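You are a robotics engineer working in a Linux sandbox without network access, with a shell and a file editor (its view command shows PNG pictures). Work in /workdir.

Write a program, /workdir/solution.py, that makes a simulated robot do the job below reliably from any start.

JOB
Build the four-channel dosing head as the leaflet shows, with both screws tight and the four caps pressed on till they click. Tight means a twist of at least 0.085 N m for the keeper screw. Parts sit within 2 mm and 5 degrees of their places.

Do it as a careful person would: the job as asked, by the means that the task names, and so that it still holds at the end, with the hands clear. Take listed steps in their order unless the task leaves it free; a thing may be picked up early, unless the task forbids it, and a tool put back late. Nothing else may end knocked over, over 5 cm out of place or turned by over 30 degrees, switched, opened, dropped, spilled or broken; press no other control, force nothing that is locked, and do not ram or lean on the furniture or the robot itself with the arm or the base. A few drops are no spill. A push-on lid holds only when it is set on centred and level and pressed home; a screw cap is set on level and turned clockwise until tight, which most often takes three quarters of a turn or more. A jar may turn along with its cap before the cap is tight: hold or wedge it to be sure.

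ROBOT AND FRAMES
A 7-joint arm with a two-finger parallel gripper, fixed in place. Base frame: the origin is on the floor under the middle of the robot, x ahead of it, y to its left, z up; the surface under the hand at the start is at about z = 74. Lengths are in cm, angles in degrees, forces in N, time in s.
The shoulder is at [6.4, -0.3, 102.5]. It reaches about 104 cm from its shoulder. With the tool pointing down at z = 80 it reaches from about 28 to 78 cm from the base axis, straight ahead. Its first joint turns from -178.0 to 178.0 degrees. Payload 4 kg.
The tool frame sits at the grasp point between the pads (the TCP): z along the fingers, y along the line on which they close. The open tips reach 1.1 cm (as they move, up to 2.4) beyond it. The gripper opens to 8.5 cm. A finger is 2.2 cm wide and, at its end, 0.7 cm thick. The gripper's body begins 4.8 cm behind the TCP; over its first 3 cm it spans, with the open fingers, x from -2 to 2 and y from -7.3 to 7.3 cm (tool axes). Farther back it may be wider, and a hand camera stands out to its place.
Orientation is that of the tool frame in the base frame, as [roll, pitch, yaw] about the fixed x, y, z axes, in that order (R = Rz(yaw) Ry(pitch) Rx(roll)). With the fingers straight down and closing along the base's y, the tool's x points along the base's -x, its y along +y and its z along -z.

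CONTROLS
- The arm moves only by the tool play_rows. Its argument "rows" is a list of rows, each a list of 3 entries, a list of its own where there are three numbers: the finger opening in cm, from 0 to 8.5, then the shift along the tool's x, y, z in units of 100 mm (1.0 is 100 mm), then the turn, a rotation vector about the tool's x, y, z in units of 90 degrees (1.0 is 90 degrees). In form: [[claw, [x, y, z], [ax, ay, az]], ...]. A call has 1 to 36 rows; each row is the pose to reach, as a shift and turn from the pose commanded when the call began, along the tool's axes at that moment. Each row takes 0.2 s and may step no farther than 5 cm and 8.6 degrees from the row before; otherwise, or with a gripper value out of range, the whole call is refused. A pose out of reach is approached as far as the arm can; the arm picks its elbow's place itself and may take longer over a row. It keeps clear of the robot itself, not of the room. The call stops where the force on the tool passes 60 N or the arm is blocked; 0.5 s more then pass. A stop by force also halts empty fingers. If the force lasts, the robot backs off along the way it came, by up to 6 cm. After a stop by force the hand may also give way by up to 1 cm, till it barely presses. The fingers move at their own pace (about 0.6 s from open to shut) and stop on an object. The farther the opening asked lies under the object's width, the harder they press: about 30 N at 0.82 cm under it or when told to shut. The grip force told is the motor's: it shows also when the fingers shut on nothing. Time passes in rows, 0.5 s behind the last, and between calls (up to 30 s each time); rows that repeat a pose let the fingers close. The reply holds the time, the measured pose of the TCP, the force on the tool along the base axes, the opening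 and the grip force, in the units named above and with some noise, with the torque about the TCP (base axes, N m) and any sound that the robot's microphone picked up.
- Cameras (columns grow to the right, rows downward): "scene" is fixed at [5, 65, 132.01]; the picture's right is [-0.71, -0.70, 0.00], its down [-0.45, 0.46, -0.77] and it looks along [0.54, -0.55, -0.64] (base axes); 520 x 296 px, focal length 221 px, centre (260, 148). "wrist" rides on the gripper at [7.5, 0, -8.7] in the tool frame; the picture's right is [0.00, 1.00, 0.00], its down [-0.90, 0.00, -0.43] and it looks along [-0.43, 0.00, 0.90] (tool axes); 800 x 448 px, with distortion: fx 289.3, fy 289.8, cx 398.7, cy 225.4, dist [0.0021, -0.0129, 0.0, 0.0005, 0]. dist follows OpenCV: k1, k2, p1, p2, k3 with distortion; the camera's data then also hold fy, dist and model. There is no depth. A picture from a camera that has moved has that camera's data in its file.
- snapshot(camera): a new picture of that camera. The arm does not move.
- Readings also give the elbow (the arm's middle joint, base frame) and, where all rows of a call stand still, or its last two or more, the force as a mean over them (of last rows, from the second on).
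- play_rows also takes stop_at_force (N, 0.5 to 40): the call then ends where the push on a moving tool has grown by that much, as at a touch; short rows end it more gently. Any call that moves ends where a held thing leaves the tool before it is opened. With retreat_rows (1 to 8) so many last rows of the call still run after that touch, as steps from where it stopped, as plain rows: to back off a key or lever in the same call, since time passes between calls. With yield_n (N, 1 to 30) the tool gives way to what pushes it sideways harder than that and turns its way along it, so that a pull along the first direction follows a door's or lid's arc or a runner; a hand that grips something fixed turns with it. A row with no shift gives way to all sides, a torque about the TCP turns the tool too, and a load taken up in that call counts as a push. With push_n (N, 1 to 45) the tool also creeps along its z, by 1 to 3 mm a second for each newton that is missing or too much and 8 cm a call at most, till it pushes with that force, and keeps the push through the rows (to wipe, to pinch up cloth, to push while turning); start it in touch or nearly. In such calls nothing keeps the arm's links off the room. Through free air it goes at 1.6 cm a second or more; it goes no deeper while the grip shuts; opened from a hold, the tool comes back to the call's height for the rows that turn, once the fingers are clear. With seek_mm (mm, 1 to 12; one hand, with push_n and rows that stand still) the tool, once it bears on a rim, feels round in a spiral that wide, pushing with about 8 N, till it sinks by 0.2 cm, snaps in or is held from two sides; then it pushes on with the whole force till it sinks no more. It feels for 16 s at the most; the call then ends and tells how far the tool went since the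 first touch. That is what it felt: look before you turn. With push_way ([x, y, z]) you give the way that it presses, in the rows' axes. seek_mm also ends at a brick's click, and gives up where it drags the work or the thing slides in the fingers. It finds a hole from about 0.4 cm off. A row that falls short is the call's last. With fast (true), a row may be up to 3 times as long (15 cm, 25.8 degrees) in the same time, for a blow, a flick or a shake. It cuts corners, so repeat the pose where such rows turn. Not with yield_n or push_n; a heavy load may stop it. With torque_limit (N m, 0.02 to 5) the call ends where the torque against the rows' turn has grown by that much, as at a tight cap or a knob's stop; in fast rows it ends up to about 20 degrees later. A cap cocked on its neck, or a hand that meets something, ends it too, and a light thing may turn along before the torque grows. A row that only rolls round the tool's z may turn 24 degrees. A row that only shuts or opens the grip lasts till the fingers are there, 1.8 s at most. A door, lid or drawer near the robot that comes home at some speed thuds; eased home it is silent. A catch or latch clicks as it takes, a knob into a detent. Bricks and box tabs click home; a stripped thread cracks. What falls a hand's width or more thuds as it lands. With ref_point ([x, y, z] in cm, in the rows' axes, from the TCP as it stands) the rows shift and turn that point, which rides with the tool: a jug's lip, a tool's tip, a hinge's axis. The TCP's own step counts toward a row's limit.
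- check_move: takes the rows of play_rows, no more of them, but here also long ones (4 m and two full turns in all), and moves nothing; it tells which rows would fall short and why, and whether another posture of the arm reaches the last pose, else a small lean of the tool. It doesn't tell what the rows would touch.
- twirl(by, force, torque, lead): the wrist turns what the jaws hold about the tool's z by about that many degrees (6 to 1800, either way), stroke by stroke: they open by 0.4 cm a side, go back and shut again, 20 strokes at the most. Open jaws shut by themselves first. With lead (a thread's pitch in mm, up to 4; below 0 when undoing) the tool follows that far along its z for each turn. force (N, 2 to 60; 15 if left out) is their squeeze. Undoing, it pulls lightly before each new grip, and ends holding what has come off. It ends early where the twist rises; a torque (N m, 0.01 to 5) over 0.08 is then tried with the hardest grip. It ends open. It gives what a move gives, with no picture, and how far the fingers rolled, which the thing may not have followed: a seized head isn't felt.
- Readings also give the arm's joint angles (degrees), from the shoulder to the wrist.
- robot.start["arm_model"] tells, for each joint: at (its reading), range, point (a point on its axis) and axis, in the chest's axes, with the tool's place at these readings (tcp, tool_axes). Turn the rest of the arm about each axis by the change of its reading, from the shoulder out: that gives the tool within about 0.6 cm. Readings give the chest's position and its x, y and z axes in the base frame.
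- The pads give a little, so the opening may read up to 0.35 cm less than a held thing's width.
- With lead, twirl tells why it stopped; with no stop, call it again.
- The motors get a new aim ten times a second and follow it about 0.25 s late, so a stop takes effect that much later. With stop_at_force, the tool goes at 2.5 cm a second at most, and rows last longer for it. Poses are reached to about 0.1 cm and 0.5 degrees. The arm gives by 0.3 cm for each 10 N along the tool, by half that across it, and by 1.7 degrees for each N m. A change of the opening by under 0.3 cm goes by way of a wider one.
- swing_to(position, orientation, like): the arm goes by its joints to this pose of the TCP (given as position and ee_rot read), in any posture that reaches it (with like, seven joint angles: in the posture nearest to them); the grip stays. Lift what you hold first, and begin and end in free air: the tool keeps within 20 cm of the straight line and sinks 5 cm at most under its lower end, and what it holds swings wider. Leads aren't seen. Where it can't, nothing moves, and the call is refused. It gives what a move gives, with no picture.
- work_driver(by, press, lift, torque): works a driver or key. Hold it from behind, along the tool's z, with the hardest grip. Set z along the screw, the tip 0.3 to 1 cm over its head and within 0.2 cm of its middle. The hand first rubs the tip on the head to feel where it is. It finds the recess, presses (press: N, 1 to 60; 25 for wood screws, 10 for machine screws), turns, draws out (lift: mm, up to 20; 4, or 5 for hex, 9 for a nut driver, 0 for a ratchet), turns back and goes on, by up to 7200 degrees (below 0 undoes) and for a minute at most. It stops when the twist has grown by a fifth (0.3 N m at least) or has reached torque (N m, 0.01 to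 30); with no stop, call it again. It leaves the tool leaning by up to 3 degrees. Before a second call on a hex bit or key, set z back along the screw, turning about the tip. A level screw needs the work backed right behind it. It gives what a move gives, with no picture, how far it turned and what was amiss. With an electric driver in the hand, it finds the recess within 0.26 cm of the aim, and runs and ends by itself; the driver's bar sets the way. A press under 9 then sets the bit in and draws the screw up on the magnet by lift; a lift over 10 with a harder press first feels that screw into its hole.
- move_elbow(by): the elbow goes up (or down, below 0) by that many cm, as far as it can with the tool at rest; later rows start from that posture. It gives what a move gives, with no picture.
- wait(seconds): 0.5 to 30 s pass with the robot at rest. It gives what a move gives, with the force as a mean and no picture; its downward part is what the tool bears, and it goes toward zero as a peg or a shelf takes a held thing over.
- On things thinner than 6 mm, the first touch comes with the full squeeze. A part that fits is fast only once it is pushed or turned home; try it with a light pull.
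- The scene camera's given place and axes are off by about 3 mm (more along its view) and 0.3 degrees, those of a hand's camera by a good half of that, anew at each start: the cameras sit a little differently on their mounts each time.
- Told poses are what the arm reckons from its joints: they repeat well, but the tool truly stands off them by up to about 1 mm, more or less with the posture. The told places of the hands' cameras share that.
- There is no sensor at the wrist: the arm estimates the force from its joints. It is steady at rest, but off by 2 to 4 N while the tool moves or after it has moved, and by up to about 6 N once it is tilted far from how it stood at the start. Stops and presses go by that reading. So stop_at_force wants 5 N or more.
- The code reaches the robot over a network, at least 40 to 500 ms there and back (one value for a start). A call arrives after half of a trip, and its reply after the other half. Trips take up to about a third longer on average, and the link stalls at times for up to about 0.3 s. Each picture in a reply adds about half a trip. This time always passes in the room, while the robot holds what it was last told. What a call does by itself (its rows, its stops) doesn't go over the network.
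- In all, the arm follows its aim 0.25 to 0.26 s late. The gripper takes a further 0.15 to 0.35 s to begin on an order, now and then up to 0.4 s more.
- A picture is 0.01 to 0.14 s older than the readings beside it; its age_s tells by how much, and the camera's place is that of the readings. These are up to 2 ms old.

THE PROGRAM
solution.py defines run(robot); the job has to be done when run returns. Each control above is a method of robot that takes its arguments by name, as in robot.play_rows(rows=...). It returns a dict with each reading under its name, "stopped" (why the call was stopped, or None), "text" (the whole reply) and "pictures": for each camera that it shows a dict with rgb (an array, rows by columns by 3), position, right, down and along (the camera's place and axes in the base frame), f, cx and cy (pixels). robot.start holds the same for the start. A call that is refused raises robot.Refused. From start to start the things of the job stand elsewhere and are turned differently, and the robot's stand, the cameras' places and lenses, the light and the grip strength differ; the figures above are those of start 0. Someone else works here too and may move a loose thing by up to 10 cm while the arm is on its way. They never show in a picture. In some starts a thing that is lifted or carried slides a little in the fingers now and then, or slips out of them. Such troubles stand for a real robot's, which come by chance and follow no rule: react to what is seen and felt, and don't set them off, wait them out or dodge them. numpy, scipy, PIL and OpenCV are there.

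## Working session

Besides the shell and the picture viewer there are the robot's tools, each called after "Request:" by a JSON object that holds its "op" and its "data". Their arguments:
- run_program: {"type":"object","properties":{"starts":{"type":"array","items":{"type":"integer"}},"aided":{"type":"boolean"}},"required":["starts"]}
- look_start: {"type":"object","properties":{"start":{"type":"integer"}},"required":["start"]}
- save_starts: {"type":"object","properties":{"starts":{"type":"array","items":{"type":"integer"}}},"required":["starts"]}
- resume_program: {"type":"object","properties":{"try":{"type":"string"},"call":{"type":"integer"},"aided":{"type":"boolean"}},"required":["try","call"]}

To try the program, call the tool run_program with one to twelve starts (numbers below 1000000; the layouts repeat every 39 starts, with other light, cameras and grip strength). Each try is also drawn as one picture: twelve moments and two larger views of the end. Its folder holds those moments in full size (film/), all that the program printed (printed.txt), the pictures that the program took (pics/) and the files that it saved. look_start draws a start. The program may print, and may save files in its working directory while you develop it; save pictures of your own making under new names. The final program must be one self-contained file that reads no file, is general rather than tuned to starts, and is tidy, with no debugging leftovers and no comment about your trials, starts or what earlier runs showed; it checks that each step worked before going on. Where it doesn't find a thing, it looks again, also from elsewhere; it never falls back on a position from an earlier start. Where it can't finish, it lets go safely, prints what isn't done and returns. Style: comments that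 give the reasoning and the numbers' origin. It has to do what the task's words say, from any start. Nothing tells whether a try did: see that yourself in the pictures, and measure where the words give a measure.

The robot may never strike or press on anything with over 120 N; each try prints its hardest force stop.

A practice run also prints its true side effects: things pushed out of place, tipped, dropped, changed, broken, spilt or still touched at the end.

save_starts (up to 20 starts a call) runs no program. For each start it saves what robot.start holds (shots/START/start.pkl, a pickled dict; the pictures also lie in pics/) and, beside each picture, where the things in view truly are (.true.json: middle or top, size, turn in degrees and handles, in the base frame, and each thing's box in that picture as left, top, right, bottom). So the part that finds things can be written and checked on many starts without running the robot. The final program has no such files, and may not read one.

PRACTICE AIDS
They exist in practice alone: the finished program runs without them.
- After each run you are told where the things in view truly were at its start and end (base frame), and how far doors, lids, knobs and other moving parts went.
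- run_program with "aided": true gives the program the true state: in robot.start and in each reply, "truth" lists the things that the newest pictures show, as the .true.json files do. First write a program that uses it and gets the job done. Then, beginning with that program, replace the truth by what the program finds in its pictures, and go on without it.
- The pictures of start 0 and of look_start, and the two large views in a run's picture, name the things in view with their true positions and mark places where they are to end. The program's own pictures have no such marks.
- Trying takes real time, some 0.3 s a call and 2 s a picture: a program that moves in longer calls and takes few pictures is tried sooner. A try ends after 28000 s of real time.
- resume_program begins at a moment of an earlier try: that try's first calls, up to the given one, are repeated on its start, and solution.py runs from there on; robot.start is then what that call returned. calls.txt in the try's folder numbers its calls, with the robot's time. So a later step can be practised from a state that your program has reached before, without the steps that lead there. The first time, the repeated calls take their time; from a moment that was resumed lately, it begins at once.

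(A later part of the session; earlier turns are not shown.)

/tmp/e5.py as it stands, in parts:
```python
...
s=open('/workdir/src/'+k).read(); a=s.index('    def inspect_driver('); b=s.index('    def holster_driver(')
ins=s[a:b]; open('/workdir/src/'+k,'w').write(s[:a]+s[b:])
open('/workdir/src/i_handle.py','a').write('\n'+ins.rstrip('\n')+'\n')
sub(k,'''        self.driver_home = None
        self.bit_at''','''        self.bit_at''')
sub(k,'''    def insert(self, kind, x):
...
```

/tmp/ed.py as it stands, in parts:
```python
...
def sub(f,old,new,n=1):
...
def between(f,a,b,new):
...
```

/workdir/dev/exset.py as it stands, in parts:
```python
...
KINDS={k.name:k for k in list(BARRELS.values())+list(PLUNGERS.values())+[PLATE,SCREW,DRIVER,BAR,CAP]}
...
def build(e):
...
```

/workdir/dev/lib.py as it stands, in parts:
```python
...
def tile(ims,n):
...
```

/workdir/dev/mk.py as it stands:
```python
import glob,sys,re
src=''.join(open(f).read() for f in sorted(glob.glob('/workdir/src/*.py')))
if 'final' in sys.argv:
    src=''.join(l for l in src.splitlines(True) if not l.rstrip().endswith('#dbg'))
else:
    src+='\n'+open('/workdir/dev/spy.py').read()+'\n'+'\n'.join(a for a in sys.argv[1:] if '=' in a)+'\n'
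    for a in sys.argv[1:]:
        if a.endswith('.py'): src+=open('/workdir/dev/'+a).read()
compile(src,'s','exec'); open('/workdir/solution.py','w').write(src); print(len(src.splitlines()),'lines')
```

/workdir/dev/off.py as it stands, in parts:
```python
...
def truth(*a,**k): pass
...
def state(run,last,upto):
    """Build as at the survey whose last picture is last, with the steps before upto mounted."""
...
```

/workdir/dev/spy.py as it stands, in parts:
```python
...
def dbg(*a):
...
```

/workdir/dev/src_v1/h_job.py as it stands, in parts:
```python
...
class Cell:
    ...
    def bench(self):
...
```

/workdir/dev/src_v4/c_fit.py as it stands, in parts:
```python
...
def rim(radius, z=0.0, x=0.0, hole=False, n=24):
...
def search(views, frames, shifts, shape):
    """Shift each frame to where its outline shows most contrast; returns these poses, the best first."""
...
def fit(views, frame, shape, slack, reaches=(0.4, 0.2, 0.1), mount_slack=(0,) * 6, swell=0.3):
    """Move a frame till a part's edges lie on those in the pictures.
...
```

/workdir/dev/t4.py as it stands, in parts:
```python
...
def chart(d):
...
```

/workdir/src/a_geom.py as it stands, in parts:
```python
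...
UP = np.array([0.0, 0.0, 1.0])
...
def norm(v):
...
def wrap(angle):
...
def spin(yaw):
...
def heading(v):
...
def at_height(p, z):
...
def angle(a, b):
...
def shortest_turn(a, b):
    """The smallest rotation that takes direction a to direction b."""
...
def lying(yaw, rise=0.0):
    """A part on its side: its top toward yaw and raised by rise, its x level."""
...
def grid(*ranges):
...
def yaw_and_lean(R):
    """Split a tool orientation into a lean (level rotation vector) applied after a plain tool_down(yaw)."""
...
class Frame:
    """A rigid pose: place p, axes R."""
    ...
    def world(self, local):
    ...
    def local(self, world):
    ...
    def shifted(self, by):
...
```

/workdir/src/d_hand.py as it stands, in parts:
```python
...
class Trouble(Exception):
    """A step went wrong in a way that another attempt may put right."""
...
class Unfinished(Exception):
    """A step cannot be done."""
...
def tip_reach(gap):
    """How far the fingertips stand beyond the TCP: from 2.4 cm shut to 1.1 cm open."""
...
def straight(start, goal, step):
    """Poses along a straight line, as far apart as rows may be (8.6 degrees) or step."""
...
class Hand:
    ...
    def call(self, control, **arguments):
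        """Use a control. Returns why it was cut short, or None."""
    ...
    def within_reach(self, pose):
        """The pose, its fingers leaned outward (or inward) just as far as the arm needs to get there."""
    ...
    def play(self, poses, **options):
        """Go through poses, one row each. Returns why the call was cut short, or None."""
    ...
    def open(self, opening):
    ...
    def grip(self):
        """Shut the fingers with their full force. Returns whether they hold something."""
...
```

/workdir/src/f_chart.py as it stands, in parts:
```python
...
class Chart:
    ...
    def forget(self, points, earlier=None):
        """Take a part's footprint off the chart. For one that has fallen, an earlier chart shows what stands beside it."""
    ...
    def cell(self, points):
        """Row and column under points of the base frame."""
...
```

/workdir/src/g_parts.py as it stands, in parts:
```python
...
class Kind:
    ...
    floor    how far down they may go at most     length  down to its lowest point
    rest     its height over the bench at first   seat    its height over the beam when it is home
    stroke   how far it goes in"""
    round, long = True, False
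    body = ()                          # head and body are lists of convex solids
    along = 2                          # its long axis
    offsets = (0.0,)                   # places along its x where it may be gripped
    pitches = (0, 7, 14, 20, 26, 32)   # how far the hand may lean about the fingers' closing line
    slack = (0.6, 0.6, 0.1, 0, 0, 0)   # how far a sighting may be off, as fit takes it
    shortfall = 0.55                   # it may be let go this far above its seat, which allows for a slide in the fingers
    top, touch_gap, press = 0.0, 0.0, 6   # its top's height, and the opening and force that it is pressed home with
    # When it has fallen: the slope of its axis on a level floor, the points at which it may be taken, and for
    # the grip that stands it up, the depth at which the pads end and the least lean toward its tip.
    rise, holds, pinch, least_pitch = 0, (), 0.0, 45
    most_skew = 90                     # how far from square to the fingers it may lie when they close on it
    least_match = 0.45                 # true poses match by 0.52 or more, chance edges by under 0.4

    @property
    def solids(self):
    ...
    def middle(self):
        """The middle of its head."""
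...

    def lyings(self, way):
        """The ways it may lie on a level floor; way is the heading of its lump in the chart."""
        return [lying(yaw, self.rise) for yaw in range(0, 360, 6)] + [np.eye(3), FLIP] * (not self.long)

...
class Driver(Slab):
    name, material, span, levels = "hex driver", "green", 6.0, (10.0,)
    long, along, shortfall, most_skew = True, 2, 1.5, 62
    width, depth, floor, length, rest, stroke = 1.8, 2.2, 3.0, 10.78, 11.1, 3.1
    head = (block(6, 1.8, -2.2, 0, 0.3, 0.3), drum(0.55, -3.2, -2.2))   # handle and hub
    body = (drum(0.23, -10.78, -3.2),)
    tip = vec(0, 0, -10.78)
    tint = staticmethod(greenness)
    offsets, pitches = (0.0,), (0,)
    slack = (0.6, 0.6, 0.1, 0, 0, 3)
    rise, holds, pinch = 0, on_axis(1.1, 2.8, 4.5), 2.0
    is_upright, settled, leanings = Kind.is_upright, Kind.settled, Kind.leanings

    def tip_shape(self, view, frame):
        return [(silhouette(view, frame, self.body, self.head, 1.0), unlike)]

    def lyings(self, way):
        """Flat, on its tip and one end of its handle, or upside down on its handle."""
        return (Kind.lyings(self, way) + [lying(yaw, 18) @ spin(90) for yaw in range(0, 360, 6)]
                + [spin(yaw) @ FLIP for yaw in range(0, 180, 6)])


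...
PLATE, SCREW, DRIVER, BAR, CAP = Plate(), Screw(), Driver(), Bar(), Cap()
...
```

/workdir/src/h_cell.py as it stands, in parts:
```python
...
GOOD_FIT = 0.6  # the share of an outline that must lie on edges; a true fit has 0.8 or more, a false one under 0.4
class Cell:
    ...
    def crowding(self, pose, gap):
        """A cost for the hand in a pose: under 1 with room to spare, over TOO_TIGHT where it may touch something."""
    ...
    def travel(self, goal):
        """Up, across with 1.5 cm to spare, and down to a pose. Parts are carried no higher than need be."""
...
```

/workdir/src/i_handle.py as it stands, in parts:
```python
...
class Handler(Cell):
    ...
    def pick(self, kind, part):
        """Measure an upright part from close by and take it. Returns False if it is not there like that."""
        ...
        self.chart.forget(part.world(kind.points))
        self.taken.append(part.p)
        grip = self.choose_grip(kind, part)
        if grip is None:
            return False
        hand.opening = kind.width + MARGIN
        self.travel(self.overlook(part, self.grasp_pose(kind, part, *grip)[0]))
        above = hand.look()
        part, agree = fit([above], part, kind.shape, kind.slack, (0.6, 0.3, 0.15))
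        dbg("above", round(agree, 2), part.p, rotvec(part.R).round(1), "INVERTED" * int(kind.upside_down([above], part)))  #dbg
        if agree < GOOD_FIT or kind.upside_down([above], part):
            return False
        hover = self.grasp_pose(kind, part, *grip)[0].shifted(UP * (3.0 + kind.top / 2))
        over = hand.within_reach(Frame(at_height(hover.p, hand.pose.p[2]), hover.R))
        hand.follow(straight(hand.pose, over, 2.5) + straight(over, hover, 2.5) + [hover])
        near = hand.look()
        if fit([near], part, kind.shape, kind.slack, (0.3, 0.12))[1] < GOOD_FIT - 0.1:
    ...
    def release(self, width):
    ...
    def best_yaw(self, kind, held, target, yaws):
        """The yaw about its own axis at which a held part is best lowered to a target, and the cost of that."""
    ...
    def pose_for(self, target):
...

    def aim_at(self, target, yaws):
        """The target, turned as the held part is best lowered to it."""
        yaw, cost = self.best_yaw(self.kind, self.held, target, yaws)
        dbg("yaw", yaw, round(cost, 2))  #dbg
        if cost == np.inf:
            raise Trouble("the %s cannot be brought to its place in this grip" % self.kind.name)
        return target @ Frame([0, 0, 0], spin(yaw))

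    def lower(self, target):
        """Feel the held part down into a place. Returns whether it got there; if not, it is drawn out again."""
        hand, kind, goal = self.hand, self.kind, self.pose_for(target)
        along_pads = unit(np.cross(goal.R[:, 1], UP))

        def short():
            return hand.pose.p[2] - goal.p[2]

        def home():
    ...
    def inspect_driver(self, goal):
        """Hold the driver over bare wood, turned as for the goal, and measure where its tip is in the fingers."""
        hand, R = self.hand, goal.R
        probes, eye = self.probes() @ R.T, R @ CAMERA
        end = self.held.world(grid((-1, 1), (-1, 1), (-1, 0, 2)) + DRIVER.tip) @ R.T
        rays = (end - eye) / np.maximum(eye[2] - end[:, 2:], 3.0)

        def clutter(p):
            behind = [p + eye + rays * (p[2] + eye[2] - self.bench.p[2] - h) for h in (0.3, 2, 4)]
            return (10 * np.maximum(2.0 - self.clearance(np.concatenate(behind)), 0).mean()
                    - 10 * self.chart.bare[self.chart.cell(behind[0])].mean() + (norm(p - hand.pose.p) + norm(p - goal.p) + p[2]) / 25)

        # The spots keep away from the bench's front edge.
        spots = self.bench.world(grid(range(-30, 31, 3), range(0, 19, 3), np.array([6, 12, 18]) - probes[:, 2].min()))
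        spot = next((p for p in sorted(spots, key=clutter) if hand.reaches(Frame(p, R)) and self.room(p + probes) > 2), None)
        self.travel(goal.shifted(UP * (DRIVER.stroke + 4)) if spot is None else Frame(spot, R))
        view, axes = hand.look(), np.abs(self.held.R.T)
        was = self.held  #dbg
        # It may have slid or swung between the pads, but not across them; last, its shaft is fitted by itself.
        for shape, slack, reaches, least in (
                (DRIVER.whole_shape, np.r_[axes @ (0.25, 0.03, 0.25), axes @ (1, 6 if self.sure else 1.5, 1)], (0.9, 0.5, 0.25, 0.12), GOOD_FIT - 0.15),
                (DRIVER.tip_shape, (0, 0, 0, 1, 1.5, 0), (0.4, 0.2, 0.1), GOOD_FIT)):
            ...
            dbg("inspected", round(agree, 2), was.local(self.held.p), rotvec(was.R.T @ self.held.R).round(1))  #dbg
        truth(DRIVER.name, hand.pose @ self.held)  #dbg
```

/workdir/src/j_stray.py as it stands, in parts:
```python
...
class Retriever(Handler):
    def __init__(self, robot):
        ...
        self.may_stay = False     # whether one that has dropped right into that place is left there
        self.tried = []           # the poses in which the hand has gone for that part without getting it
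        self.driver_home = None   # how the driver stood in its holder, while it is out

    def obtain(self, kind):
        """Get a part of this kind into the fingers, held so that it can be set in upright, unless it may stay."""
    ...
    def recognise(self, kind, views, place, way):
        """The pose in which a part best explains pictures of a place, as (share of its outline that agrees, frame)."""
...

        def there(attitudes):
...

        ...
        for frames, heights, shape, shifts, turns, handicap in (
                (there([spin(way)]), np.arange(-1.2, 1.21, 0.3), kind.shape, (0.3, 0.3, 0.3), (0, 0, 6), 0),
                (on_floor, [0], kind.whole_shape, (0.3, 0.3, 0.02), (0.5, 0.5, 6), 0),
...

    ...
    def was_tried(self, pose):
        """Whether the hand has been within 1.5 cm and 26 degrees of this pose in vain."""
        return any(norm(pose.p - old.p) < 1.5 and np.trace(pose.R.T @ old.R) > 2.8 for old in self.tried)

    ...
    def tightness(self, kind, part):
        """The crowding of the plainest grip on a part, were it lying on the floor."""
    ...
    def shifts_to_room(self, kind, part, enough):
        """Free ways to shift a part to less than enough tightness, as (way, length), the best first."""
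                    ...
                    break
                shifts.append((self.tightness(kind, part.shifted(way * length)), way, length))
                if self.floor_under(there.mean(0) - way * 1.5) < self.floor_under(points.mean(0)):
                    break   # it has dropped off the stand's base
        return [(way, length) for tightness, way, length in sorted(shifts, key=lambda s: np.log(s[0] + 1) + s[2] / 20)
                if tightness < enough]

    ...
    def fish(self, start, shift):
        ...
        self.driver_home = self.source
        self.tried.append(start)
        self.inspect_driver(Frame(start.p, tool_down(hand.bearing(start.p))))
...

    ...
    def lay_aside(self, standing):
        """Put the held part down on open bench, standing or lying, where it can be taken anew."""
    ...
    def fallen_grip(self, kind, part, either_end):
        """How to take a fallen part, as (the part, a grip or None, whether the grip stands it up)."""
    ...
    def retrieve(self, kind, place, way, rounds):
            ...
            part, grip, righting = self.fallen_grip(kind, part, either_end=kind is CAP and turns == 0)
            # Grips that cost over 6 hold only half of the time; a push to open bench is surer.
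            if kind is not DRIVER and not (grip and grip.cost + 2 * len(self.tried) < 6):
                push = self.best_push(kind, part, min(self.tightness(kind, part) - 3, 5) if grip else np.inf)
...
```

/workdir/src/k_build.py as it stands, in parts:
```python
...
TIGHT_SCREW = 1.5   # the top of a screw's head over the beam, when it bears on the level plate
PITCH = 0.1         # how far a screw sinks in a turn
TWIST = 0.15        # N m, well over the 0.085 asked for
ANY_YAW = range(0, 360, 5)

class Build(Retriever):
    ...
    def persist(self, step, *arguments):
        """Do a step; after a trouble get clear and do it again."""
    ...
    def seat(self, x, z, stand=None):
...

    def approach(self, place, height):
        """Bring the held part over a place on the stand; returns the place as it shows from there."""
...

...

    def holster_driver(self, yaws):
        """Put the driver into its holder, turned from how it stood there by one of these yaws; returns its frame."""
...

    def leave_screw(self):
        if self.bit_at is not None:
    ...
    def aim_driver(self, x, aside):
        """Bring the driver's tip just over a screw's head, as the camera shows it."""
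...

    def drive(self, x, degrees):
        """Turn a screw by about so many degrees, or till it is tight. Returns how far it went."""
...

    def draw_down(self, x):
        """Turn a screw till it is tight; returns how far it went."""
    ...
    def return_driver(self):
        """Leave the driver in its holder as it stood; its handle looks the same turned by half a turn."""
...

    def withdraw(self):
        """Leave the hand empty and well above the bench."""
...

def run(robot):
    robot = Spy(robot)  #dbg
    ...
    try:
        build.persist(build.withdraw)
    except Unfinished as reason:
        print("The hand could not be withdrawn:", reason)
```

```bash
cd /workdir/dev && cat off.py t23.py t24.py | cut -c1-220; cat ../src/h_cell.py
```

```text
from crop import *
def dbg(*a): print('   ',*a)
def truth(*a,**k): pass
def alltruth(*a): pass
import lib; lib.dbg=dbg; lib.truth=truth; lib.alltruth=alltruth
class Fake:
    Refused=KeyError
    start={'chest position':np.array([0,0,102.49]),'arm_model':{'point':[[6.0,0,0]]},'position':[40,20,110],'ee_rot':[180,0,0],'finger_gap':8.5,'joint angles':[0]*7}
def state(run,last,upto):
    """Build as at the survey whose last picture is last, with the steps before upto mounted."""
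    st=eval(os.popen('sh state.sh '+run).read())
    b=Build(Fake); b.stand=Frame(st[0],spin(st[1])); b.bench=b.stand.shifted(-UP*BEAM_HEIGHT); b.hand.fix=Frame(st[2],turn(st[3]))
    for w,f in b.steps():
        if w==upto: break
        if getattr(f,'func',None)==b.mount:
            kind,x=f.args; solids=[s+[x,0,kind.seat] for s in kind.solids]; b.mounted+=solids; b.add_to_stand(solids)
    b.view=lambda n: mkview(shot(run,n),b.hand.fix)
    b.chart=Chart([b.view(n) for n in range(last-7,last+1)],b.bench,b.on_stand(GANTRY+b.mounted))
    return b
from exset import *
import multiprocessing as mp
cases=[('025_start1',177,'plunger 3','yellow plunger',[38.98,47.66,76.45],[-0.77,0.64,0.07],13),
('025_start37',161,'plunger 2','yellow plunger',[51.2,-7.25,76.53],[0.01,1,0.07],13),
('025_start5',86,'barrel 3','yellow barrel',[47.35,33.47,76.61],[0.18,-0.98,0.05],13),
('025_start38',23,'barrel 1','blue barrel',[27.75,44.33,75.02],[-0.67,0.74,0.05],13),
('026_start27',60,'barrel 2','yellow barrel',[34.46,28.58,75.02],[-0.74,0.67,0.05],13),
('026_start27',387,'plunger 2','blue plunger',[42.18,27.51,76.56],[-0.82,0.56,0.05],13),
('026_start27',403,'plunger 2','blue plunger',[41.34,24.11,74.94],[-0.77,0.64,0.05],372),
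('026_start20',160,'plunger 2','yellow plunger',None,None,13)]
def one(c):
    run,last,upto,kn,p,ax,st=c
    if p is None: return ''
    b=state(run,last,upto); kind=KINDS[kn]; part=Frame(p,lying(heading(ax),kind.rise)); b.chart.forget(part.world(kind.points),state(run,st,upto).chart)
    s='%s %s %s %d now %.0f'%(run,kn,b.bench.local(part.p).round(1),wrap(heading(ax)-b.stand.yaw),b.tightness(kind,part))
    t0=time.time(); r=b.best_push(kind,part,np.inf)
    if r: s+=' push %s %s lean %d then %.1f'%(b.bench.local(r[0].world(DRIVER_TIP)).round(1),(r[1]@b.stand.R).round(1),angle(r[0].R[:,2],-UP),b.tightness(kind,part.shifted(r[1])))
    if last in(60,403):
        im=(np.minimum(b.chart.height/3,1)*200).astype(np.uint8); im=cv2.cvtColor(im,cv2.COLOR_GRAY2BGR); im[b.chart.brink,0]=255; im[b.chart.cell(part.world(kind.points))]=(0,200,255)
        cv2.imwrite('/workdir/v/c%d.png'%last,cv2.resize(im[30:150,120:280][::-1],None,fx=4,fy=4,interpolation=cv2.INTER_NEAREST))
    return s+' %.0fs'%(time.time()-t0)
if __name__=='__main__':
    with mp.Pool(2) as P:
        for s in P.imap(one,cases): print(s)
    cv2.imwrite('/workdir/v/a.png',np.hstack([cv2.imread('/workdir/v/c%d.png'%n) for n in (60,403)]))
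from exset import *
import multiprocessing as mp
def job(a):
    run,last,upto,kn=a
    b=state(run,last,upto); kind=KINDS[kn]; rng=np.random.default_rng(0); b.hand.opening=8.5
    corners=np.concatenate(kind.solids); out=[]; plain=b.hand.reaches
    def wide(pose,roll=160):
        q=b.hand.posture(pose)
        return plain(pose,roll) or q is not None and q[5]<60 and abs(wrap(yaw_and_lean(pose.R)[0]-b.hand.bearing(pose.p)))<100
    for n in range(12):
        while 1:
            p=b.bench.world([rng.uniform(-10,10),rng.uniform(-4,4),0]); R=lying(rng.uniform(0,360) if n%2 else b.bench.yaw+rng.choice([0,180])+rng.normal(0,15),kind.rise)
            part=Frame(at_height(p,b.floor_under(p)-(corners@R.T)[:,2].min()),R); P=part.world(kind.points)
            if (b.floor_under(P)>75).mean()>.8 and b.clearance(P+UP*.15).min()>.0: break
        s='%s %s %4d %3.0f'%(kn[-7:],b.bench.local(part.p)[:2].round(1),wrap(heading(part.R[:,2])-b.bench.yaw),b.tightness(kind,part))
        for b.hand.reaches in (plain,):
            r=b.best_push(kind,part,np.inf)
            s+=' | %s'%('%s lean %.0f >%.0f'%((r[1]@b.bench.R)[:2].round(0),angle(r[0].R[:,2],-UP),b.tightness(kind,part.shifted(r[1]))) if r else '-')
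        out.append(s)
    return run+' r %d\n'%norm((b.stand.p-b.hand.shoulder)[:2])+'\n'.join(out)
if __name__=='__main__':
    with mp.Pool(2) as P:
        for s in P.imap(job,[('025_start1',177,'plunger 3','yellow plunger'),('025_start37',161,'plunger 2','yellow plunger'),('025_start5',86,'barrel 3','yellow barrel'),('025_start37',161,'cap 3','cap')]): print(s,flus


# ---------------------------------------------------------------- finding the way about the bench
TRAVEL = 17.5   # over the bench: 2 cm above the stand's rods, the highest thing but the leaflet
CARRY = 5.0     # above any small part, wherever it may have been put since the survey
GOOD_FIT = 0.6  # the share of an outline that must lie on edges; a true fit has 0.8 or more, a false one under 0.4


class Cell:
    """The arm at its bench: where things are, and how to get about between them."""
    STEP = 0.3
    AROUND_STAND = np.moveaxis(np.mgrid[-15:15.1:STEP, -9:9.1:STEP, -9.3:10:STEP], 0, -1)

    def __init__(self, robot):
        self.hand = Hand(robot)
        self.stand = self.bench = self.chart = None
        self.stock = None              # an earlier chart, to tell what has moved
        self.mounted = []              # the solids of what is on the stand, in its frame
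        self.kind = self.held = None   # what was last gripped, and its frame in the tool's
        self.stand_distance = np.inf
        self.add_to_stand([BASE] + GANTRY)

    def add_to_stand(self, solids):
        for solid in solids:
            distance = distance_from(solid, self.AROUND_STAND.reshape(-1, 3)).reshape(self.AROUND_STAND.shape[:3])
            self.stand_distance = np.minimum(self.stand_distance, distance)

    def on_stand(self, solids):
        return [self.stand.world(solid) for solid in solids]

    def floor_under(self, points):
        """The height of the bench, or of the stand's base, under points."""
        return self.bench.p[2] + BASE_HEIGHT * (np.abs(self.stand.local(points)) < BASE.max(0))[..., :2].all(-1)

    def stand_clearance(self, points):
        cells = (self.stand.local(points) - self.AROUND_STAND[0, 0, 0]) / self.STEP
        return ndimage.map_coordinates(self.stand_distance, cells.T, order=1, mode="nearest")

    def clearance(self, points):
        """How far points are from anything that stands on the bench."""
        return np.minimum(self.stand_clearance(points), self.chart.clearance(points) if self.chart else np.inf)

    def room(self, points):
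        """How near the nearest of these points comes to anything, the bench included."""
        return min(self.clearance(points).min(), points[:, 2].min() - self.bench.p[2])

    def crowding(self, pose, gap):
        """A cost for the hand in a pose: under 1 with room to spare, over TOO_TIGHT where it may touch something."""
        fingers, body = pose.world(finger_points(round(gap, 1))), pose.world(body_points(round(gap, 1)))
        return (10 * max(1.5 - self.room(body), 0) ** 2 + 60 * max(0.05 - self.stand_clearance(fingers).min(), 0)
                + 40 * (np.maximum(0.8 - self.clearance(fingers), 0) ** 2).mean())

    def probes(self):
        """Points all over the hand and what it holds, in the tool frame."""
        hand = self.hand
        points = hand_points(max(hand.gap, hand.opening))
        return np.r_[points, self.held.world(self.kind.points)] if hand.holding else points

    def travel(self, goal):
        """Up, across with 1.5 cm to spare, and down to a pose. Parts are carried no higher than need be."""
        hand, probes = self.hand, self.probes()

        def above(pose, height):
            z = self.bench.p[2] + height - (probes @ pose.R.T)[:, 2].min()
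            return hand.within_reach(Frame(at_height(pose.p, max(z, pose.p[2])), pose.R))

        for height in np.arange(CARRY if hand.holding else TRAVEL, 32, 1.5):
            start, end = above(hand.pose, height), above(goal, height)
            across = [start] + hand.arc(start, end) + [end]
            if all(self.room(q.world(probes)) > 1.5 for q in across):
                break
        hand.follow(straight(hand.pose, start, 3.0) + across + straight(end, goal, 2.5) + [goal])

    def way_out(self, pose, probes, ways):
        """Of the shifts out of a tight place, the shortest with room on it and straight up from its end; and that room."""
        def room(way):
            shifts = [way * f for f in (0.3, 0.6, 1.0)] + [way + UP * z for z in np.arange(1.0, 16, 1.5)]
            reached = self.hand.reaches(pose.shifted(way))
            return min([0.8] + [self.clearance(pose.world(probes) + shift).min() for shift in shifts]) - 2 * (not reached)

        way = max(ways, key=lambda way: room(way) - 0.02 * norm(way))
        return way, room(way)

    def find_stand(self):
        """Sweep the bench from well above till the stand shows; returns the picture that shows it."""
        hand = self.hand
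        hand.line(Frame(at_height(hand.pose.p, max(hand.pose.p[2], 108)), hand.pose.R))
        for k, (radius, bearing) in enumerate([(58, 30), (58, -10), (58, 70), (58, -50), (46, 10), (46, 50), (46, -30)]):
            pose = camera_at(at_height(hand.shoulder + radius * flat(bearing), 117), bearing, 5)
            if k == 0:
                hand.straighten(pose)
            else:
                hand.follow(hand.arc(hand.pose, pose) + [pose])
            view = hand.look()
            found = spot_stand(view)
            if found:
                stand, agree = fit([view], found[1], bare_beam_shape, (0.5, 0.5, 0, 0, 0, 2))
                if agree > GOOD_FIT:
                    away = stand.R[:, 1] @ (stand.p - hand.shoulder) > 0
                    self.stand = stand if away else Frame(stand.p, stand.R @ spin(180))
                    self.bench = self.stand.shifted(-UP * BEAM_HEIGHT)
                    return view
        raise Trouble("the stand is nowhere to be seen")

    def calibrate(self):
        """Touch the beam for its height, and learn from pictures all round it how the camera sits on its mount."""
        hand, views = self.hand, [self.find_stand()]
        for yaw in (55, 235):
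            self.travel(Frame(self.stand.p + UP * 11, tool_down(self.stand.yaw + yaw)))
            views.append(hand.look())
        self.stand = fit(views, self.stand, bare_beam_shape, (0.5, 0.5, 0.3, 0, 0, 2))[0]
        hand.open(0)
        heights = []
        for yaw in (180, 0):
            # The camera lies along the beam, as it does for most parts; it clears the rods by 2 cm.
            self.travel(Frame(self.stand.p + UP * (tip_reach(0) + 1.0), tool_down(self.stand.yaw + yaw)))
            views.append(hand.look())
            if not hand.feel(-UP * 1.8, 0.06, 5):
                raise Trouble("the beam is not where it seemed to be")
            heights.append(hand.pose.world([0, 0, tip_reach(0)])[2])
        self.stand = Frame(at_height(self.stand.p, np.mean(heights)), self.stand.R)
        self.stand, agree = fit(views, self.stand, bare_beam_shape, (1, 1, 0, 0, 0, 2), (0.45, 0.2, 0.12), (0.2,) * 6)
        if agree < GOOD_FIT or np.ptp(heights) > 0.25:
            raise Trouble("the pictures and touches of the stand do not agree")
        self.bench = self.stand.shifted(-UP * BEAM_HEIGHT)
        hand.fix = views[0].told.inverse() @ views[0].cam
        dbg("STATE", [self.stand.p.tolist(), self.stand.yaw, hand.fix.p.tolist(), rotvec(hand.fix.R).tolist()], round(agree, 2), np.ptp(heights))  #dbg

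    def survey(self, shift=0.0):
        """Chart the bench from two rows of viewpoints, 41 cm over it; shift moves the viewpoints."""
        hand, views = self.hand, []
        hand.opening = WIDE_OPEN
        for x, y in ((-4, 13), (-26, 13), (-28, -9), (-10, -9), (12, -9), (34, -9), (36, 13), (18, 13)):
            eye = self.bench.world([x + shift, y + shift, 41])
            poses = [camera_at(eye, hand.bearing(eye), pitch) for pitch in range(12, 60, 4)]
            self.travel(next((q for q in poses if hand.reaches(q)), poses[-1]))
            views.append(hand.look())
        hand.call("move_elbow", by=30)   # the elbow strays sideways over many moves
        self.chart = Chart(views, self.bench, self.on_stand(GANTRY + self.mounted))

    def take_stock(self):
        self.survey()
        self.stock = self.chart

    def look_at_beam(self):
        view = self.hand.look()
        view.hide(self.on_stand(self.mounted))
        if self.hand.holding:
            view.hide([(self.hand.pose @ self.held).world(solid) for solid in self.kind.solids])
        return view

    def stand_from_here(self):
        """Measure the stand from where the arm now is, which takes out the arm's own error there."""
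        shape = beam_shape if self.mounted else bare_beam_shape
        stand, agree = fit([self.look_at_beam()], self.stand, shape, (0.2, 0.2, 0, 0, 0, 0.5), (0.3, 0.15, 0.1))
        dbg("stand", round(agree, 2), self.stand.local(stand.p), round(stand.yaw - self.stand.yaw, 2))  #dbg
        return stand if agree > GOOD_FIT else None

    def relocate_stand(self):
        """The stand is loose and may have been shifted: look for its base, from over both ends of the beam."""
        hand, views = self.hand, []
        for side in (-1, 1):
            eye = self.stand.world([side * 5, 0, 30])
            self.travel(hand.within_reach(camera_at(eye, self.stand.yaw + 90 * (1 - side), 10)))
            views.append(self.look_at_beam())
        stand, near = self.stand, np.arange(-10, 10.1, 0.4)
        for _ in range(3):   # each round sees the outline more nearly from where the camera truly is
            stand, agree = fit(views, stand, base_shape, (0.4, 0.4, 0, 0, 0, 1.5), (0.7, 0.35, 0.2))
            if agree > 0.85:
                break
            turned = [stand @ Frame([0, 0, 0], spin(yaw)) for yaw in range(-30, 31, 2)]
            stand = search(views, turned, grid(near, near, [0]), base_shape)[0]
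        dbg("relocated", round(agree, 2), self.stand.local(stand.p), round(stand.yaw - self.stand.yaw, 2))  #dbg
        # The long sides alone make up 0.7 of the outline, so more must agree. A shift under 0.3 cm is taken out at each part.
        if agree > 0.85 and max(norm(stand.world([x, 0, 0]) - self.stand.world([x, 0, 0])) for x in SCREW_HOLES) > 0.3:
            self.stand = stand
```

```bash
cd /workdir && cp -r src dev/src_v5 && cat /tmp/ed.py && cat > /tmp/e1.py <<'E'
exec(open('/tmp/ed.py').read())
sub('g_parts.py','''    slack = (0.6, 0.6, 0.1, 0, 0, 0)   # how far a sighting may be off, as fit takes it
''','''    slack = (0.6, 0.6, 0.1, 0, 0, 0)   # how far a sighting may be off, as fit takes it
    reaches = (0.6, 0.3, 0.15)         # and how far its edges are looked for, round by round
''')
sub('g_parts.py','''    def lyings(self, way):
        """The ways it may lie on a level floor; way is the heading of its lump in the chart."""
''','''    def uprights(self, way):
        """The ways it may stand; way is the heading of its lump in the chart."""
        return [spin(way)]

    def lyings(self, way):
        """The ways it may lie on a level floor."""
''')
sub('g_parts.py','1.8, 2.2, 3.0, 10.78, 11.1, 3.1','1.8, 2.8, 3.0, 10.78, 11.1, 3.1')
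sub('g_parts.py','''    slack = (0.6, 0.6, 0.1, 0, 0, 3)
''','''    slack = (0.6, 0.6, 0.1, 0, 0, 3)
    reaches = (1.4, 0.7, 0.3, 0.15)   # it can lean by 4.5 degrees in its holder, which moves the handle by 0.9 cm
''')
sub('g_parts.py','''    def lyings(self, way):
        """Flat, on its tip''','''    def uprights(self, way):
        return [spin(yaw) for yaw in range(0, 180, 6)]

    def lyings(self, way):
        """Flat, on its tip''')
sub('i_handle.py','kind.shape, kind.slack, (0.6, 0.3, 0.15))','kind.shape, kind.slack, kind.reaches)')
sub('j_stray.py','there([spin(way)])','there(kind.uprights(way))')
between('i_handle.py','    def aim_at(','    def lower(','')
sub('i_handle.py','''and measure where its tip is in the fingers."""''','''and measure where its tip is in the fingers.

        Returns whether the tip itself showed: the handle hides it once the driver has slid or swung a little."""''')
sub('i_handle.py','''        truth(DRIVER.name, hand.pose @ self.held)  #dbg
''','''        truth(DRIVER.name, hand.pose @ self.held)  #dbg
        return agree > least
''')
sub('k_build.py','''    def approach(self, place, height):''','''    def aim_at(self, target, yaws):
        """The target, turned as the held part is best lowered to it."""
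        yaw, cost = self.best_yaw(self.kind, self.held, target, yaws)
        dbg("yaw", yaw, round(cost, 2))  #dbg
        if cost == np.inf:
            self.lay_aside(standing=not self.kind.long)
            raise Trouble("the %s cannot be brought to its place in this grip" % self.kind.name)
        return target @ Frame([0, 0, 0], spin(yaw))

    def approach(self, place, height):''')
between('k_build.py','    def holster_driver(','    def leave_screw(','''    def find_holster(self):
        """The driver's holder is light, and drawing the driver out may have shifted it: measure where its hole is."""
        def shape(view, frame):
            return [(rim(0.35, hole=True), bright)]

        home, views, near = self.driver_home, [self.look_past_load()], np.arange(-1.5, 1.51, 0.1)
        hole = search(views, [Frame(at_height(home.p, self.bench.p[2] + HOLSTER_HEIGHT))], grid(near, near, [0]), shape)[0]
        hole, agree = fit(views, hole, shape, (0.2, 0.2, 0, 0, 0, 0), (0.15, 0.1))
        dbg("holster", round(agree, 2), hole.p - home.p)  #dbg
        if agree > GOOD_FIT:
            self.driver_home = Frame(at_height(hole.p, home.p[2]), home.R)

    def holster_driver(self, yaws):
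        """Put the driver into its holder, turned from how it stood there by one of these yaws; returns its frame."""
        place = self.aim_at(self.driver_home, yaws)
        self.inspect_driver(self.pose_for(place))
        self.sure = False   # feeling round for the hole would drag the holder along
        for _ in range(2):
            self.travel(self.pose_for(place).shifted(UP * (DRIVER.stroke + 5.0)))
            self.find_holster()
            place = Frame(self.driver_home.p, place.R)
            if self.lower(place):
                self.release(self.hand.gap)
                return place
        self.lay_aside(standing=False)   # a new grip may do better
        raise Trouble("the driver would not go into its holder")

    def hold_driver(self, goal):
        """Have the driver well in the hand, along the tool's axis; one that has fallen or slid gets there by its holder."""
        self.destination, self.may_stay = self.driver_home, False
        for _ in range(4):
            if not self.hand.holding:
                self.obtain(DRIVER)
            if self.held.R[2, 2] < -0.99:
                self.driver_home = self.driver_home or self.source
                tip_shows = self.inspect_driver(goal)
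                # A slide comes to about 1 cm; the pads must still cover enough of the handle for another.
                if tip_reach(DRIVER.width) - self.held.p[2] > (1.5 if tip_shows else 2.0):
                    return
            if self.driver_home is None:
                raise Unfinished("the driver is not in its holder")
            dbg("REGRIP")  #dbg
            self.astray = not self.pick(DRIVER, self.holster_driver(ANY_YAW))
        raise Trouble("the driver does not stay in the fingers")

''')
between('k_build.py','    def drive(self','    def draw_down(','''    def right_driver(self):
        """Stand the tool upright again, turning about the driver's tip: a hex bit binds when it leans."""
        pose, tip = self.hand.pose, self.held.world(DRIVER.tip)
        R = shortest_turn(pose.R[:, 2], -UP) @ pose.R
        upright = Frame(pose.world(tip) - R @ tip, R)
        self.hand.play(straight(pose, upright, 0.15) + [upright])

    def drive(self, x, degrees):
        """Turn a screw by about so many degrees, or till it is tight. Returns how far it went."""
        hand, done = self.hand, 0
        asides = [0.0, 0.0, 0.12, -0.12]   # the tip is known least well along the pads
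        while asides:
            if self.bit_at == x:
                self.right_driver()
            else:
                self.leave_screw()
                self.aim_driver(x, asides[0])
            self.bit_at = x
            # Press and lift are those for hex machine screws; undoing may take more twist than tightening did.
            stopped = hand.call("work_driver", by=degrees - done, press=10, lift=5, torque=TWIST if degrees > 0 else 3 * TWIST)
            turned = np.copysign(max(abs(hand.reply["turned"]), 0 if stopped else 60), degrees)
            # A tip that has run off the head turns freely beside it, 0.7 cm or more from its middle.
            tip = self.seat(x, self.heads[x]).local((hand.pose @ self.held).world(DRIVER.tip))
            on_head = norm(tip[:2]) < 0.55
            tight = on_head and "twist has grown" in (stopped or "")
            missed = not on_head or stopped and not tight
            self.heads[x] = TIGHT_SCREW if tight else max(self.heads[x] - PITCH * turned / 360, TIGHT_SCREW)
            done += turned * on_head
            dbg("drive", x, "TIGHT" if tight else stopped, hand.reply["turned"], done, tip, yaw_and_lean(hand.pose.R)[1], np.round(hand.reply["joint angles"]))  #dbg
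            truth("keeper", None, look=True)  #dbg
            if missed:
                asides.pop(0)
            if missed or tip[2] > 0.7:   # the lift leaves it 0.3 cm over the head at most, unless the driver has slid
                self.leave_screw()
            if tight or abs(done) > abs(degrees) - 90:
                return done
        raise Trouble("the driver does not take hold of the screw")

''')
between('k_build.py','    def withdraw(','def run(','''    def tidy_up(self):
        """Put down what is left in the hand after a stop, and bring the driver back if it is out."""
        if self.hand.holding and self.kind is not DRIVER:
            self.lay_aside(standing=not self.kind.long)
        if self.driver_home:
            self.return_driver()

    def withdraw(self):
        """Leave the hand empty and well above the bench."""
        hand = self.hand
        if hand.holding:
            self.lay_aside(standing=not self.kind.long)
        if self.stand:
            self.travel(hand.within_reach(Frame(at_height(hand.pose.p, self.bench.p[2] + 32), hand.pose.R)))


''')
sub('k_build.py','''    try:
        build.persist(build.withdraw)
    except Unfinished as reason:
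        print("The hand could not be withdrawn:", reason)''','''    for what, step in (("tidy up", build.tidy_up), ("withdraw the hand", build.withdraw)):
        try:
            build.persist(step)
        except Unfinished as reason:
            print("Could not %s, because %s." % (what, reason))''')
sub('k_build.py','''ANY_YAW = range''','''HOLSTER_HEIGHT = 3.4   # the top of the driver's holder over the bench
ANY_YAW = range''')
import re
for f in ('h_cell.py',):
    p='/workdir/src/'+f; s=open(p).read().replace('look_at_beam','look_past_load'); open(p,'w').write(s)
sub('h_cell.py','''    def look_past_load(self):
''','''    def look_past_load(self):
        """A picture in which the parts on the stand and in the hand are masked."""
''')
E
python /tmp/e1.py && grep -n "look_at_beam\|aim_at" src/*.py dev/*.py | grep -v src_v | head; python dev/mk.py
```

```text
import re
def sub(f,old,new,n=1):
    p='/workdir/src/'+f; s=open(p).read()
    assert s.count(old)>=1,(f,old[:60]); assert n!=1 or s.count(old)==1,(f,'many',old[:60])
    open(p,'w').write(s.replace(old,new))
def between(f,a,b,new):
    p='/workdir/src/'+f; s=open(p).read()
    assert s.count(a)==1,(f,a,s.count(a)); i=s.index(a); j=s.index(b,i+1) if b else len(s)
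    open(p,'w').write(s[:i]+new+s[j:])
src/k_build.py:48:    def aim_at(self, target, yaws):
src/k_build.py:88:            place = self.aim_at(self.seat(x, kind.seat), ANY_YAW if kind.round else (0, 180))
src/k_build.py:143:        place = self.aim_at(self.driver_home, yaws)
2291 lines
```

```bash
cd /workdir/dev && cat exset.py | head -20 | cut -c1-200; cat state.sh; cat res.py
```

```text
from off import *
import re
KINDS={k.name:k for k in list(BARRELS.values())+list(PLUNGERS.values())+[PLATE,SCREW,DRIVER,BAR,CAP]}
NAMES={'blue':'wide','yellow':'narrow'}
MID={'barrel':-3.85,'plunger':-2.2,'screw':-1.05,'cap':-.75,'plate':-.3,'bar':-.5,'driver':-5.39}
def collect(pat):
    out=[]
    for d in sorted(glob.glob('/workdir/runs/'+pat)):
        run=os.path.basename(d); S=[json.loads(l) for l in open(d+'/shots.jsonl')]
        mounted=[]; cur=None
        for l in open(d+'/log.txt'):
            m=re.search(r'== mount (.*) (\S+)$',l.strip())
            if m or '== driver' in l:
                if cur and cur[0]!='hex driver': mounted=mounted+[cur]
                cur=(m.group(1),float(m.group(2))) if m else ('hex driver',0)
            if 'GAVE UP' in l: cur=None
            m=re.search(r' p(\d+) +examined (\S+) (\d)',l)
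            if m and cur:
                n,k=int(m.group(1)),int(m.group(3)); ns=list(range(n-k+1,n+1))
                A=np.zeros((3,3)); b=np.zeros(3)
grep -m1 STATE /workdir/runs/$1/log.txt | sed 's/.*STATE //; s/\]\] .*/]]/; s/ //g'

def restore(robot,state,done):
    """A Build as it is after so many steps."""
    b=Build(robot); steps=b.steps()
    b.stand=Frame(state[0],spin(state[1])); b.bench=b.stand.shifted(-UP*BEAM_HEIGHT); b.hand.fix=Frame(state[2],turn(state[3]))
    b.hand.opening=b.hand.gap
    k=[w for w,_ in steps].index(done)
    for w,f in steps[:k]:
        if getattr(f,'func',None)==b.mount:
            kind,x=f.args; solids=[s+[x,0,kind.seat] for s in kind.solids]; b.mounted+=solids; b.add_to_stand(solids)
    return b,[steps[1]]+steps[k:]
def run(robot):
    robot=Spy(robot)
    b,steps=restore(robot,STATE,FROM)
    try:
        for w,f in steps:
            f()
            if w==TILL: break
    except Unfinished as r: dbg("GAVE UP",r)
    b.persist(b.withdraw)
```

```bash
cd /workdir/dev && cat > t31.py <<'E'
from off import *
b=state('027_start101',13,'tightening')
def shape(view, frame): return [(rim(0.35, hole=True), bright)]
near=np.arange(-1.5,1.51,0.1)
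for n in (66,67,68,69,72,73,74,75,76):
    v=[b.view(n)]
    hole=search(v,[Frame([44.8,-21.7,b.bench.p[2]+3.4])],grid(near,near,[0]),shape)[0]
    hole,ag=fit(v,hole,shape,(0.2,0.2,0,0,0,0),(0.15,0.1)); print(n,hole.p,round(ag,2),round(norm(v[0].cam.p-hole.p)),round(angle(v[0].cam.p-hole.p,UP)))
part=Frame([44.86,-21.87,85.06],spin(-31.9))
f,ag=fit([b.view(78)],part,DRIVER.shape,DRIVER.slack,DRIVER.reaches); print(f.p,f.yaw,ag)
m,f=b.recognise(DRIVER,[b.view(n) for n in (87,88,89)],np.array([44.8,-21.7,84]),9); print(m,f.p,f.R[:,2],[round(x[0],2) for x in b.families])
E
python t31.py
```

```text
66 [ 44.84 -21.56  77.42] 0.83 30 42
67 [ 44.8  -21.6   77.42] 0.58 38 37
68 [ 44.78 -21.59  77.42] 1.0 42 58
69 [ 44.78 -21.55  77.42] 0.92 38 52
72 [ 44.72 -21.73  77.42] 1.0 30 43
73 [ 44.65 -21.79  77.42] 1.0 47 49
74 [ 44.61 -21.8   77.42] 1.0 46 61
75 [ 44.57 -21.77  77.42] 0.62 47 49
76 [ 44.62 -21.82  77.42] 1.0 46 61
[ 44.55 -22.4   84.99] -30.19193926700583 0.9125
0.9181790910454477 [ 44.62 -22.33  85.07] [0. 0. 1.] [np.float64(0.92), np.float64(0.13), np.float64(0.0), np.float64(0.0), np.float64(0.46), np.float64(0.29)]
```

```bash
cd /workdir/dev && cat > t32.py <<'E'
from exset import *
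import multiprocessing as mp
cases=[(119,[37.22,27.16,74.78],[0.48,-0.87,0.08]),(136,[38.8,27.97,74.62],[0.66,-0.74,0.1]),(151,[37.76,28.7,74.47],[0.64,-0.77,0.07]),(166,[33.93,26.34,74.87],[0.48,-0.88,0.06])]
def one(c):
    last,p,ax=c; run='027_start104'
    b=state(run,last,'plunger 1'); kind=KINDS['blue plunger']; part=Frame(p,lying(heading(ax),kind.rise)); b.chart.forget(part.world(kind.points),state(run,99,'plunger 1').chart)
    b.destination=b.seat(-4.5,kind.seat)
    s='%s %d now %.0f'%(b.bench.local(part.p).round(1),wrap(heading(ax)-b.stand.yaw),b.tightness(kind,part))
    _,g,r=b.fallen_grip(kind,part,False)
    s+=' grip %s'%((round(g.cost,1),g.point,np.round(yaw_and_lean(g.pose.R)[0]-b.stand.yaw),yaw_and_lean(g.pose.R)[1].round(),round(b.crowding(g.pose,g.opening),1)),) if g else ' none'
    s+=' shifts %s'%[((w@b.stand.R)[:2].round(1).tolist(),l) for w,l in b.shifts_to_room(kind,part,5)[:6]]
    im=(np.minimum(b.chart.height/3,1)*200).astype(np.uint8); im=cv2.cvtColor(im,cv2.COLOR_GRAY2BGR); im[b.chart.brink,0]=255; im[b.chart.cell(part.world(kind.points))]=(0,200,255)
    cv2.imwrite('/workdir/v/c%d.png'%last,cv2.resize(im[30:150,120:280][::-1],None,fx=4,fy=4,interpolation=cv2.INTER_NEAREST))
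    return s
if __name__=='__main__':
    with mp.Pool(2) as P:
        for s in P.imap(one,cases): print(s)
    cv2.imwrite('/workdir/v/a.png',tile([cv2.imread('/workdir/v/c%d.png'%c[0]) for c in cases],2))
E
python t32.py
```

```text
[ 2.2 -8.2  0.8] -16 now 16 grip (np.float64(8.2), array([-0.  , -0.  , -1.15]), np.float64(164.0), array([36., 20.,  0.]), np.float64(7.0)) shifts [([1.0, -0.0], 8), ([1.0, -0.0], 10), ([-1.0, -0.2], 12), ([-1.0, 0.0], 12), ([-1.0, -0.2], 15), ([-1.0, 0.0], 15)]
[ 2.7 -6.6  0.6] -3 now 106 none shifts [([-0.9, -0.5], 10), ([-0.9, -0.5], 8), ([-1.0, -0.2], 12), ([-1.0, -0.2], 15), ([0.9, -0.3], 10), ([-1.0, -0.2], 10)]
[ 1.5 -6.8  0.5] -5 now 89 none shifts [([-1.0, -0.2], 10), ([-0.9, -0.4], 10), ([-1.0, -0.2], 12), ([-0.9, -0.4], 12), ([-0.9, -0.4], 8), ([-1.0, -0.2], 15)]
[  0.4 -11.2   0.9] -16 now 4 grip (np.float64(2.7), array([-0. , -0. , -5.8]), np.float64(-16.0), array([11.,  6.,  0.]), np.float64(0.4)) shifts [([-1.0, 0.0], 8), ([-1.0, 0.3], 10), ([-1.0, 0.0], 10), ([-1.0, 0.0], 12), ([1.0, 0.2], 12), ([-1.0, 0.0], 15)]
```

```bash
cd /workdir && cat > /tmp/e2.py <<'E'
exec(open('/tmp/ed.py').read())
sub('j_stray.py','''        self.tried = []           # the poses in which the hand has gone for that part without getting it
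''','''        self.tried = []           # the poses in which the hand has gone for that part without getting it
        self.pushed = []          # and those from which it has pushed it
''')
sub('j_stray.py','for old in self.tried)','for old in self.tried + self.pushed)')
sub('j_stray.py','self.tried.append(start)','self.pushed.append(start)')
sub('j_stray.py','''            # Grips that cost over 6 hold only half of the time; a push to open bench is surer.
            if kind is not DRIVER and not (grip and grip.cost + 2 * len(self.tried) < 6):''','''            # Grips that cost over 6 hold only half of the time, so a push comes first; what has failed counts against itself.
            if kind is not DRIVER and not (grip and grip.cost + 2 * (len(self.tried) - len(self.pushed)) < 6):''')
sub('j_stray.py','''                shifts.append((self.tightness(kind, part.shifted(way * length)), way, length))
''','''                tightness = self.tightness(kind, part.shifted(way * length))
                glancing = kind.long * (way @ part.R[:, 2]) ** 2   # a rod that is pushed end-on mostly swerves
                if tightness < enough:
                    shifts.append((np.log(tightness + 1) + length / 20 + 1.5 * glancing, way, length))
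''')
sub('j_stray.py','''        return [(way, length) for tightness, way, length in sorted(shifts, key=lambda s: np.log(s[0] + 1) + s[2] / 20)
                if tightness < enough]''','''        return [(way, length) for _, way, length in sorted(shifts, key=lambda shift: shift[0])]''')
sub('k_build.py','        self.tried = []\n','        self.tried, self.pushed = [], []\n')
E
python /tmp/e2.py; cd dev; sed -i "s|    s+=' shifts.*|    r=b.best_push(kind,part,5 if g else np.inf); s+=' push %s %s lean %d'%(b.bench.local(r[0].world(DRIVER_TIP)).round(1),(r[1]@b.stand.R).round(1),angle(r[0].R[:,2],-UP)) if r else ' nopush'|" t32.py; time python t32.py; python t23.py
```

```text
[ 2.2 -8.2  0.8] -16 now 16 grip (np.float64(8.2), array([-0.  , -0.  , -1.15]), np.float64(164.0), array([36., 20.,  0.]), np.float64(7.0)) push [ 2.  -6.8  0.3] [-0.8 -2.9  0. ] lean 0
[ 2.7 -6.6  0.6] -3 now 106 none push [ 5.2 -6.   0.3] [-8.9 -4.5  0. ] lean 0
[ 1.5 -6.8  0.5] -5 now 89 none push [ 2.2 -6.1  0.3] [-9.1 -4.2  0. ] lean 0
[  0.4 -11.2   0.9] -16 now 4 grip (np.float64(2.7), array([-0. , -0. , -5.8]), np.float64(-16.0), array([11.,  6.,  0.]), np.float64(0.4)) push [  2.6 -11.1   0.4] [-8.   0.2  0. ] lean 0
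025_start1 yellow plunger [-1.   2.8  2.4] -174 now 62 push [-3.4  1.7  1.9] [9.4 3.5 0. ] lean 12 then 4.4 1s
025_start37 yellow plunger [-2.8  2.7  2.5] 179 now 78 push [0.2 2.  2. ] [-9.6  2.7  0. ] lean 11 then 0.0 0s
025_start5 yellow barrel [ 4.8 -1.5  2.6] -34 now 75 push [ 5.6 -0.6  2.1] [-9.1 -7.8  0. ] lean 35 then 3.8 1s
025_start38 blue barrel [-6.8 -7.5  1. ] 177 now 68 push [ 1.4 -7.9  0.6] [-15.    0.7   0. ] lean 0 then 0.0 0s
026_start27 yellow barrel [-6.  -8.8  1. ] -177 now 21 push [ 0.8 -8.   0.5] [-8.  -0.4  0. ] lean 0 then 0.0 0s
026_start27 blue plunger [ 0.3 -4.2  2.5] -169 now 60 push [-1.1 -3.9  2.1] [10.  -0.8  0. ] lean 0 then 0.0 0s
026_start27 blue plunger [ 2.1 -7.2  0.9] -174 now 87 push [-0.5 -7.4  0.4] [6.  0.5 0. ] lean 0 then 0.0 0s

real	0m25.166s
user	0m45.107s
sys	0m1.743s
```

```bash
cd /workdir && python dev/mk.py && python -m pyflakes solution.py 2>/dev/null | head
```

```text
2294 lines
```

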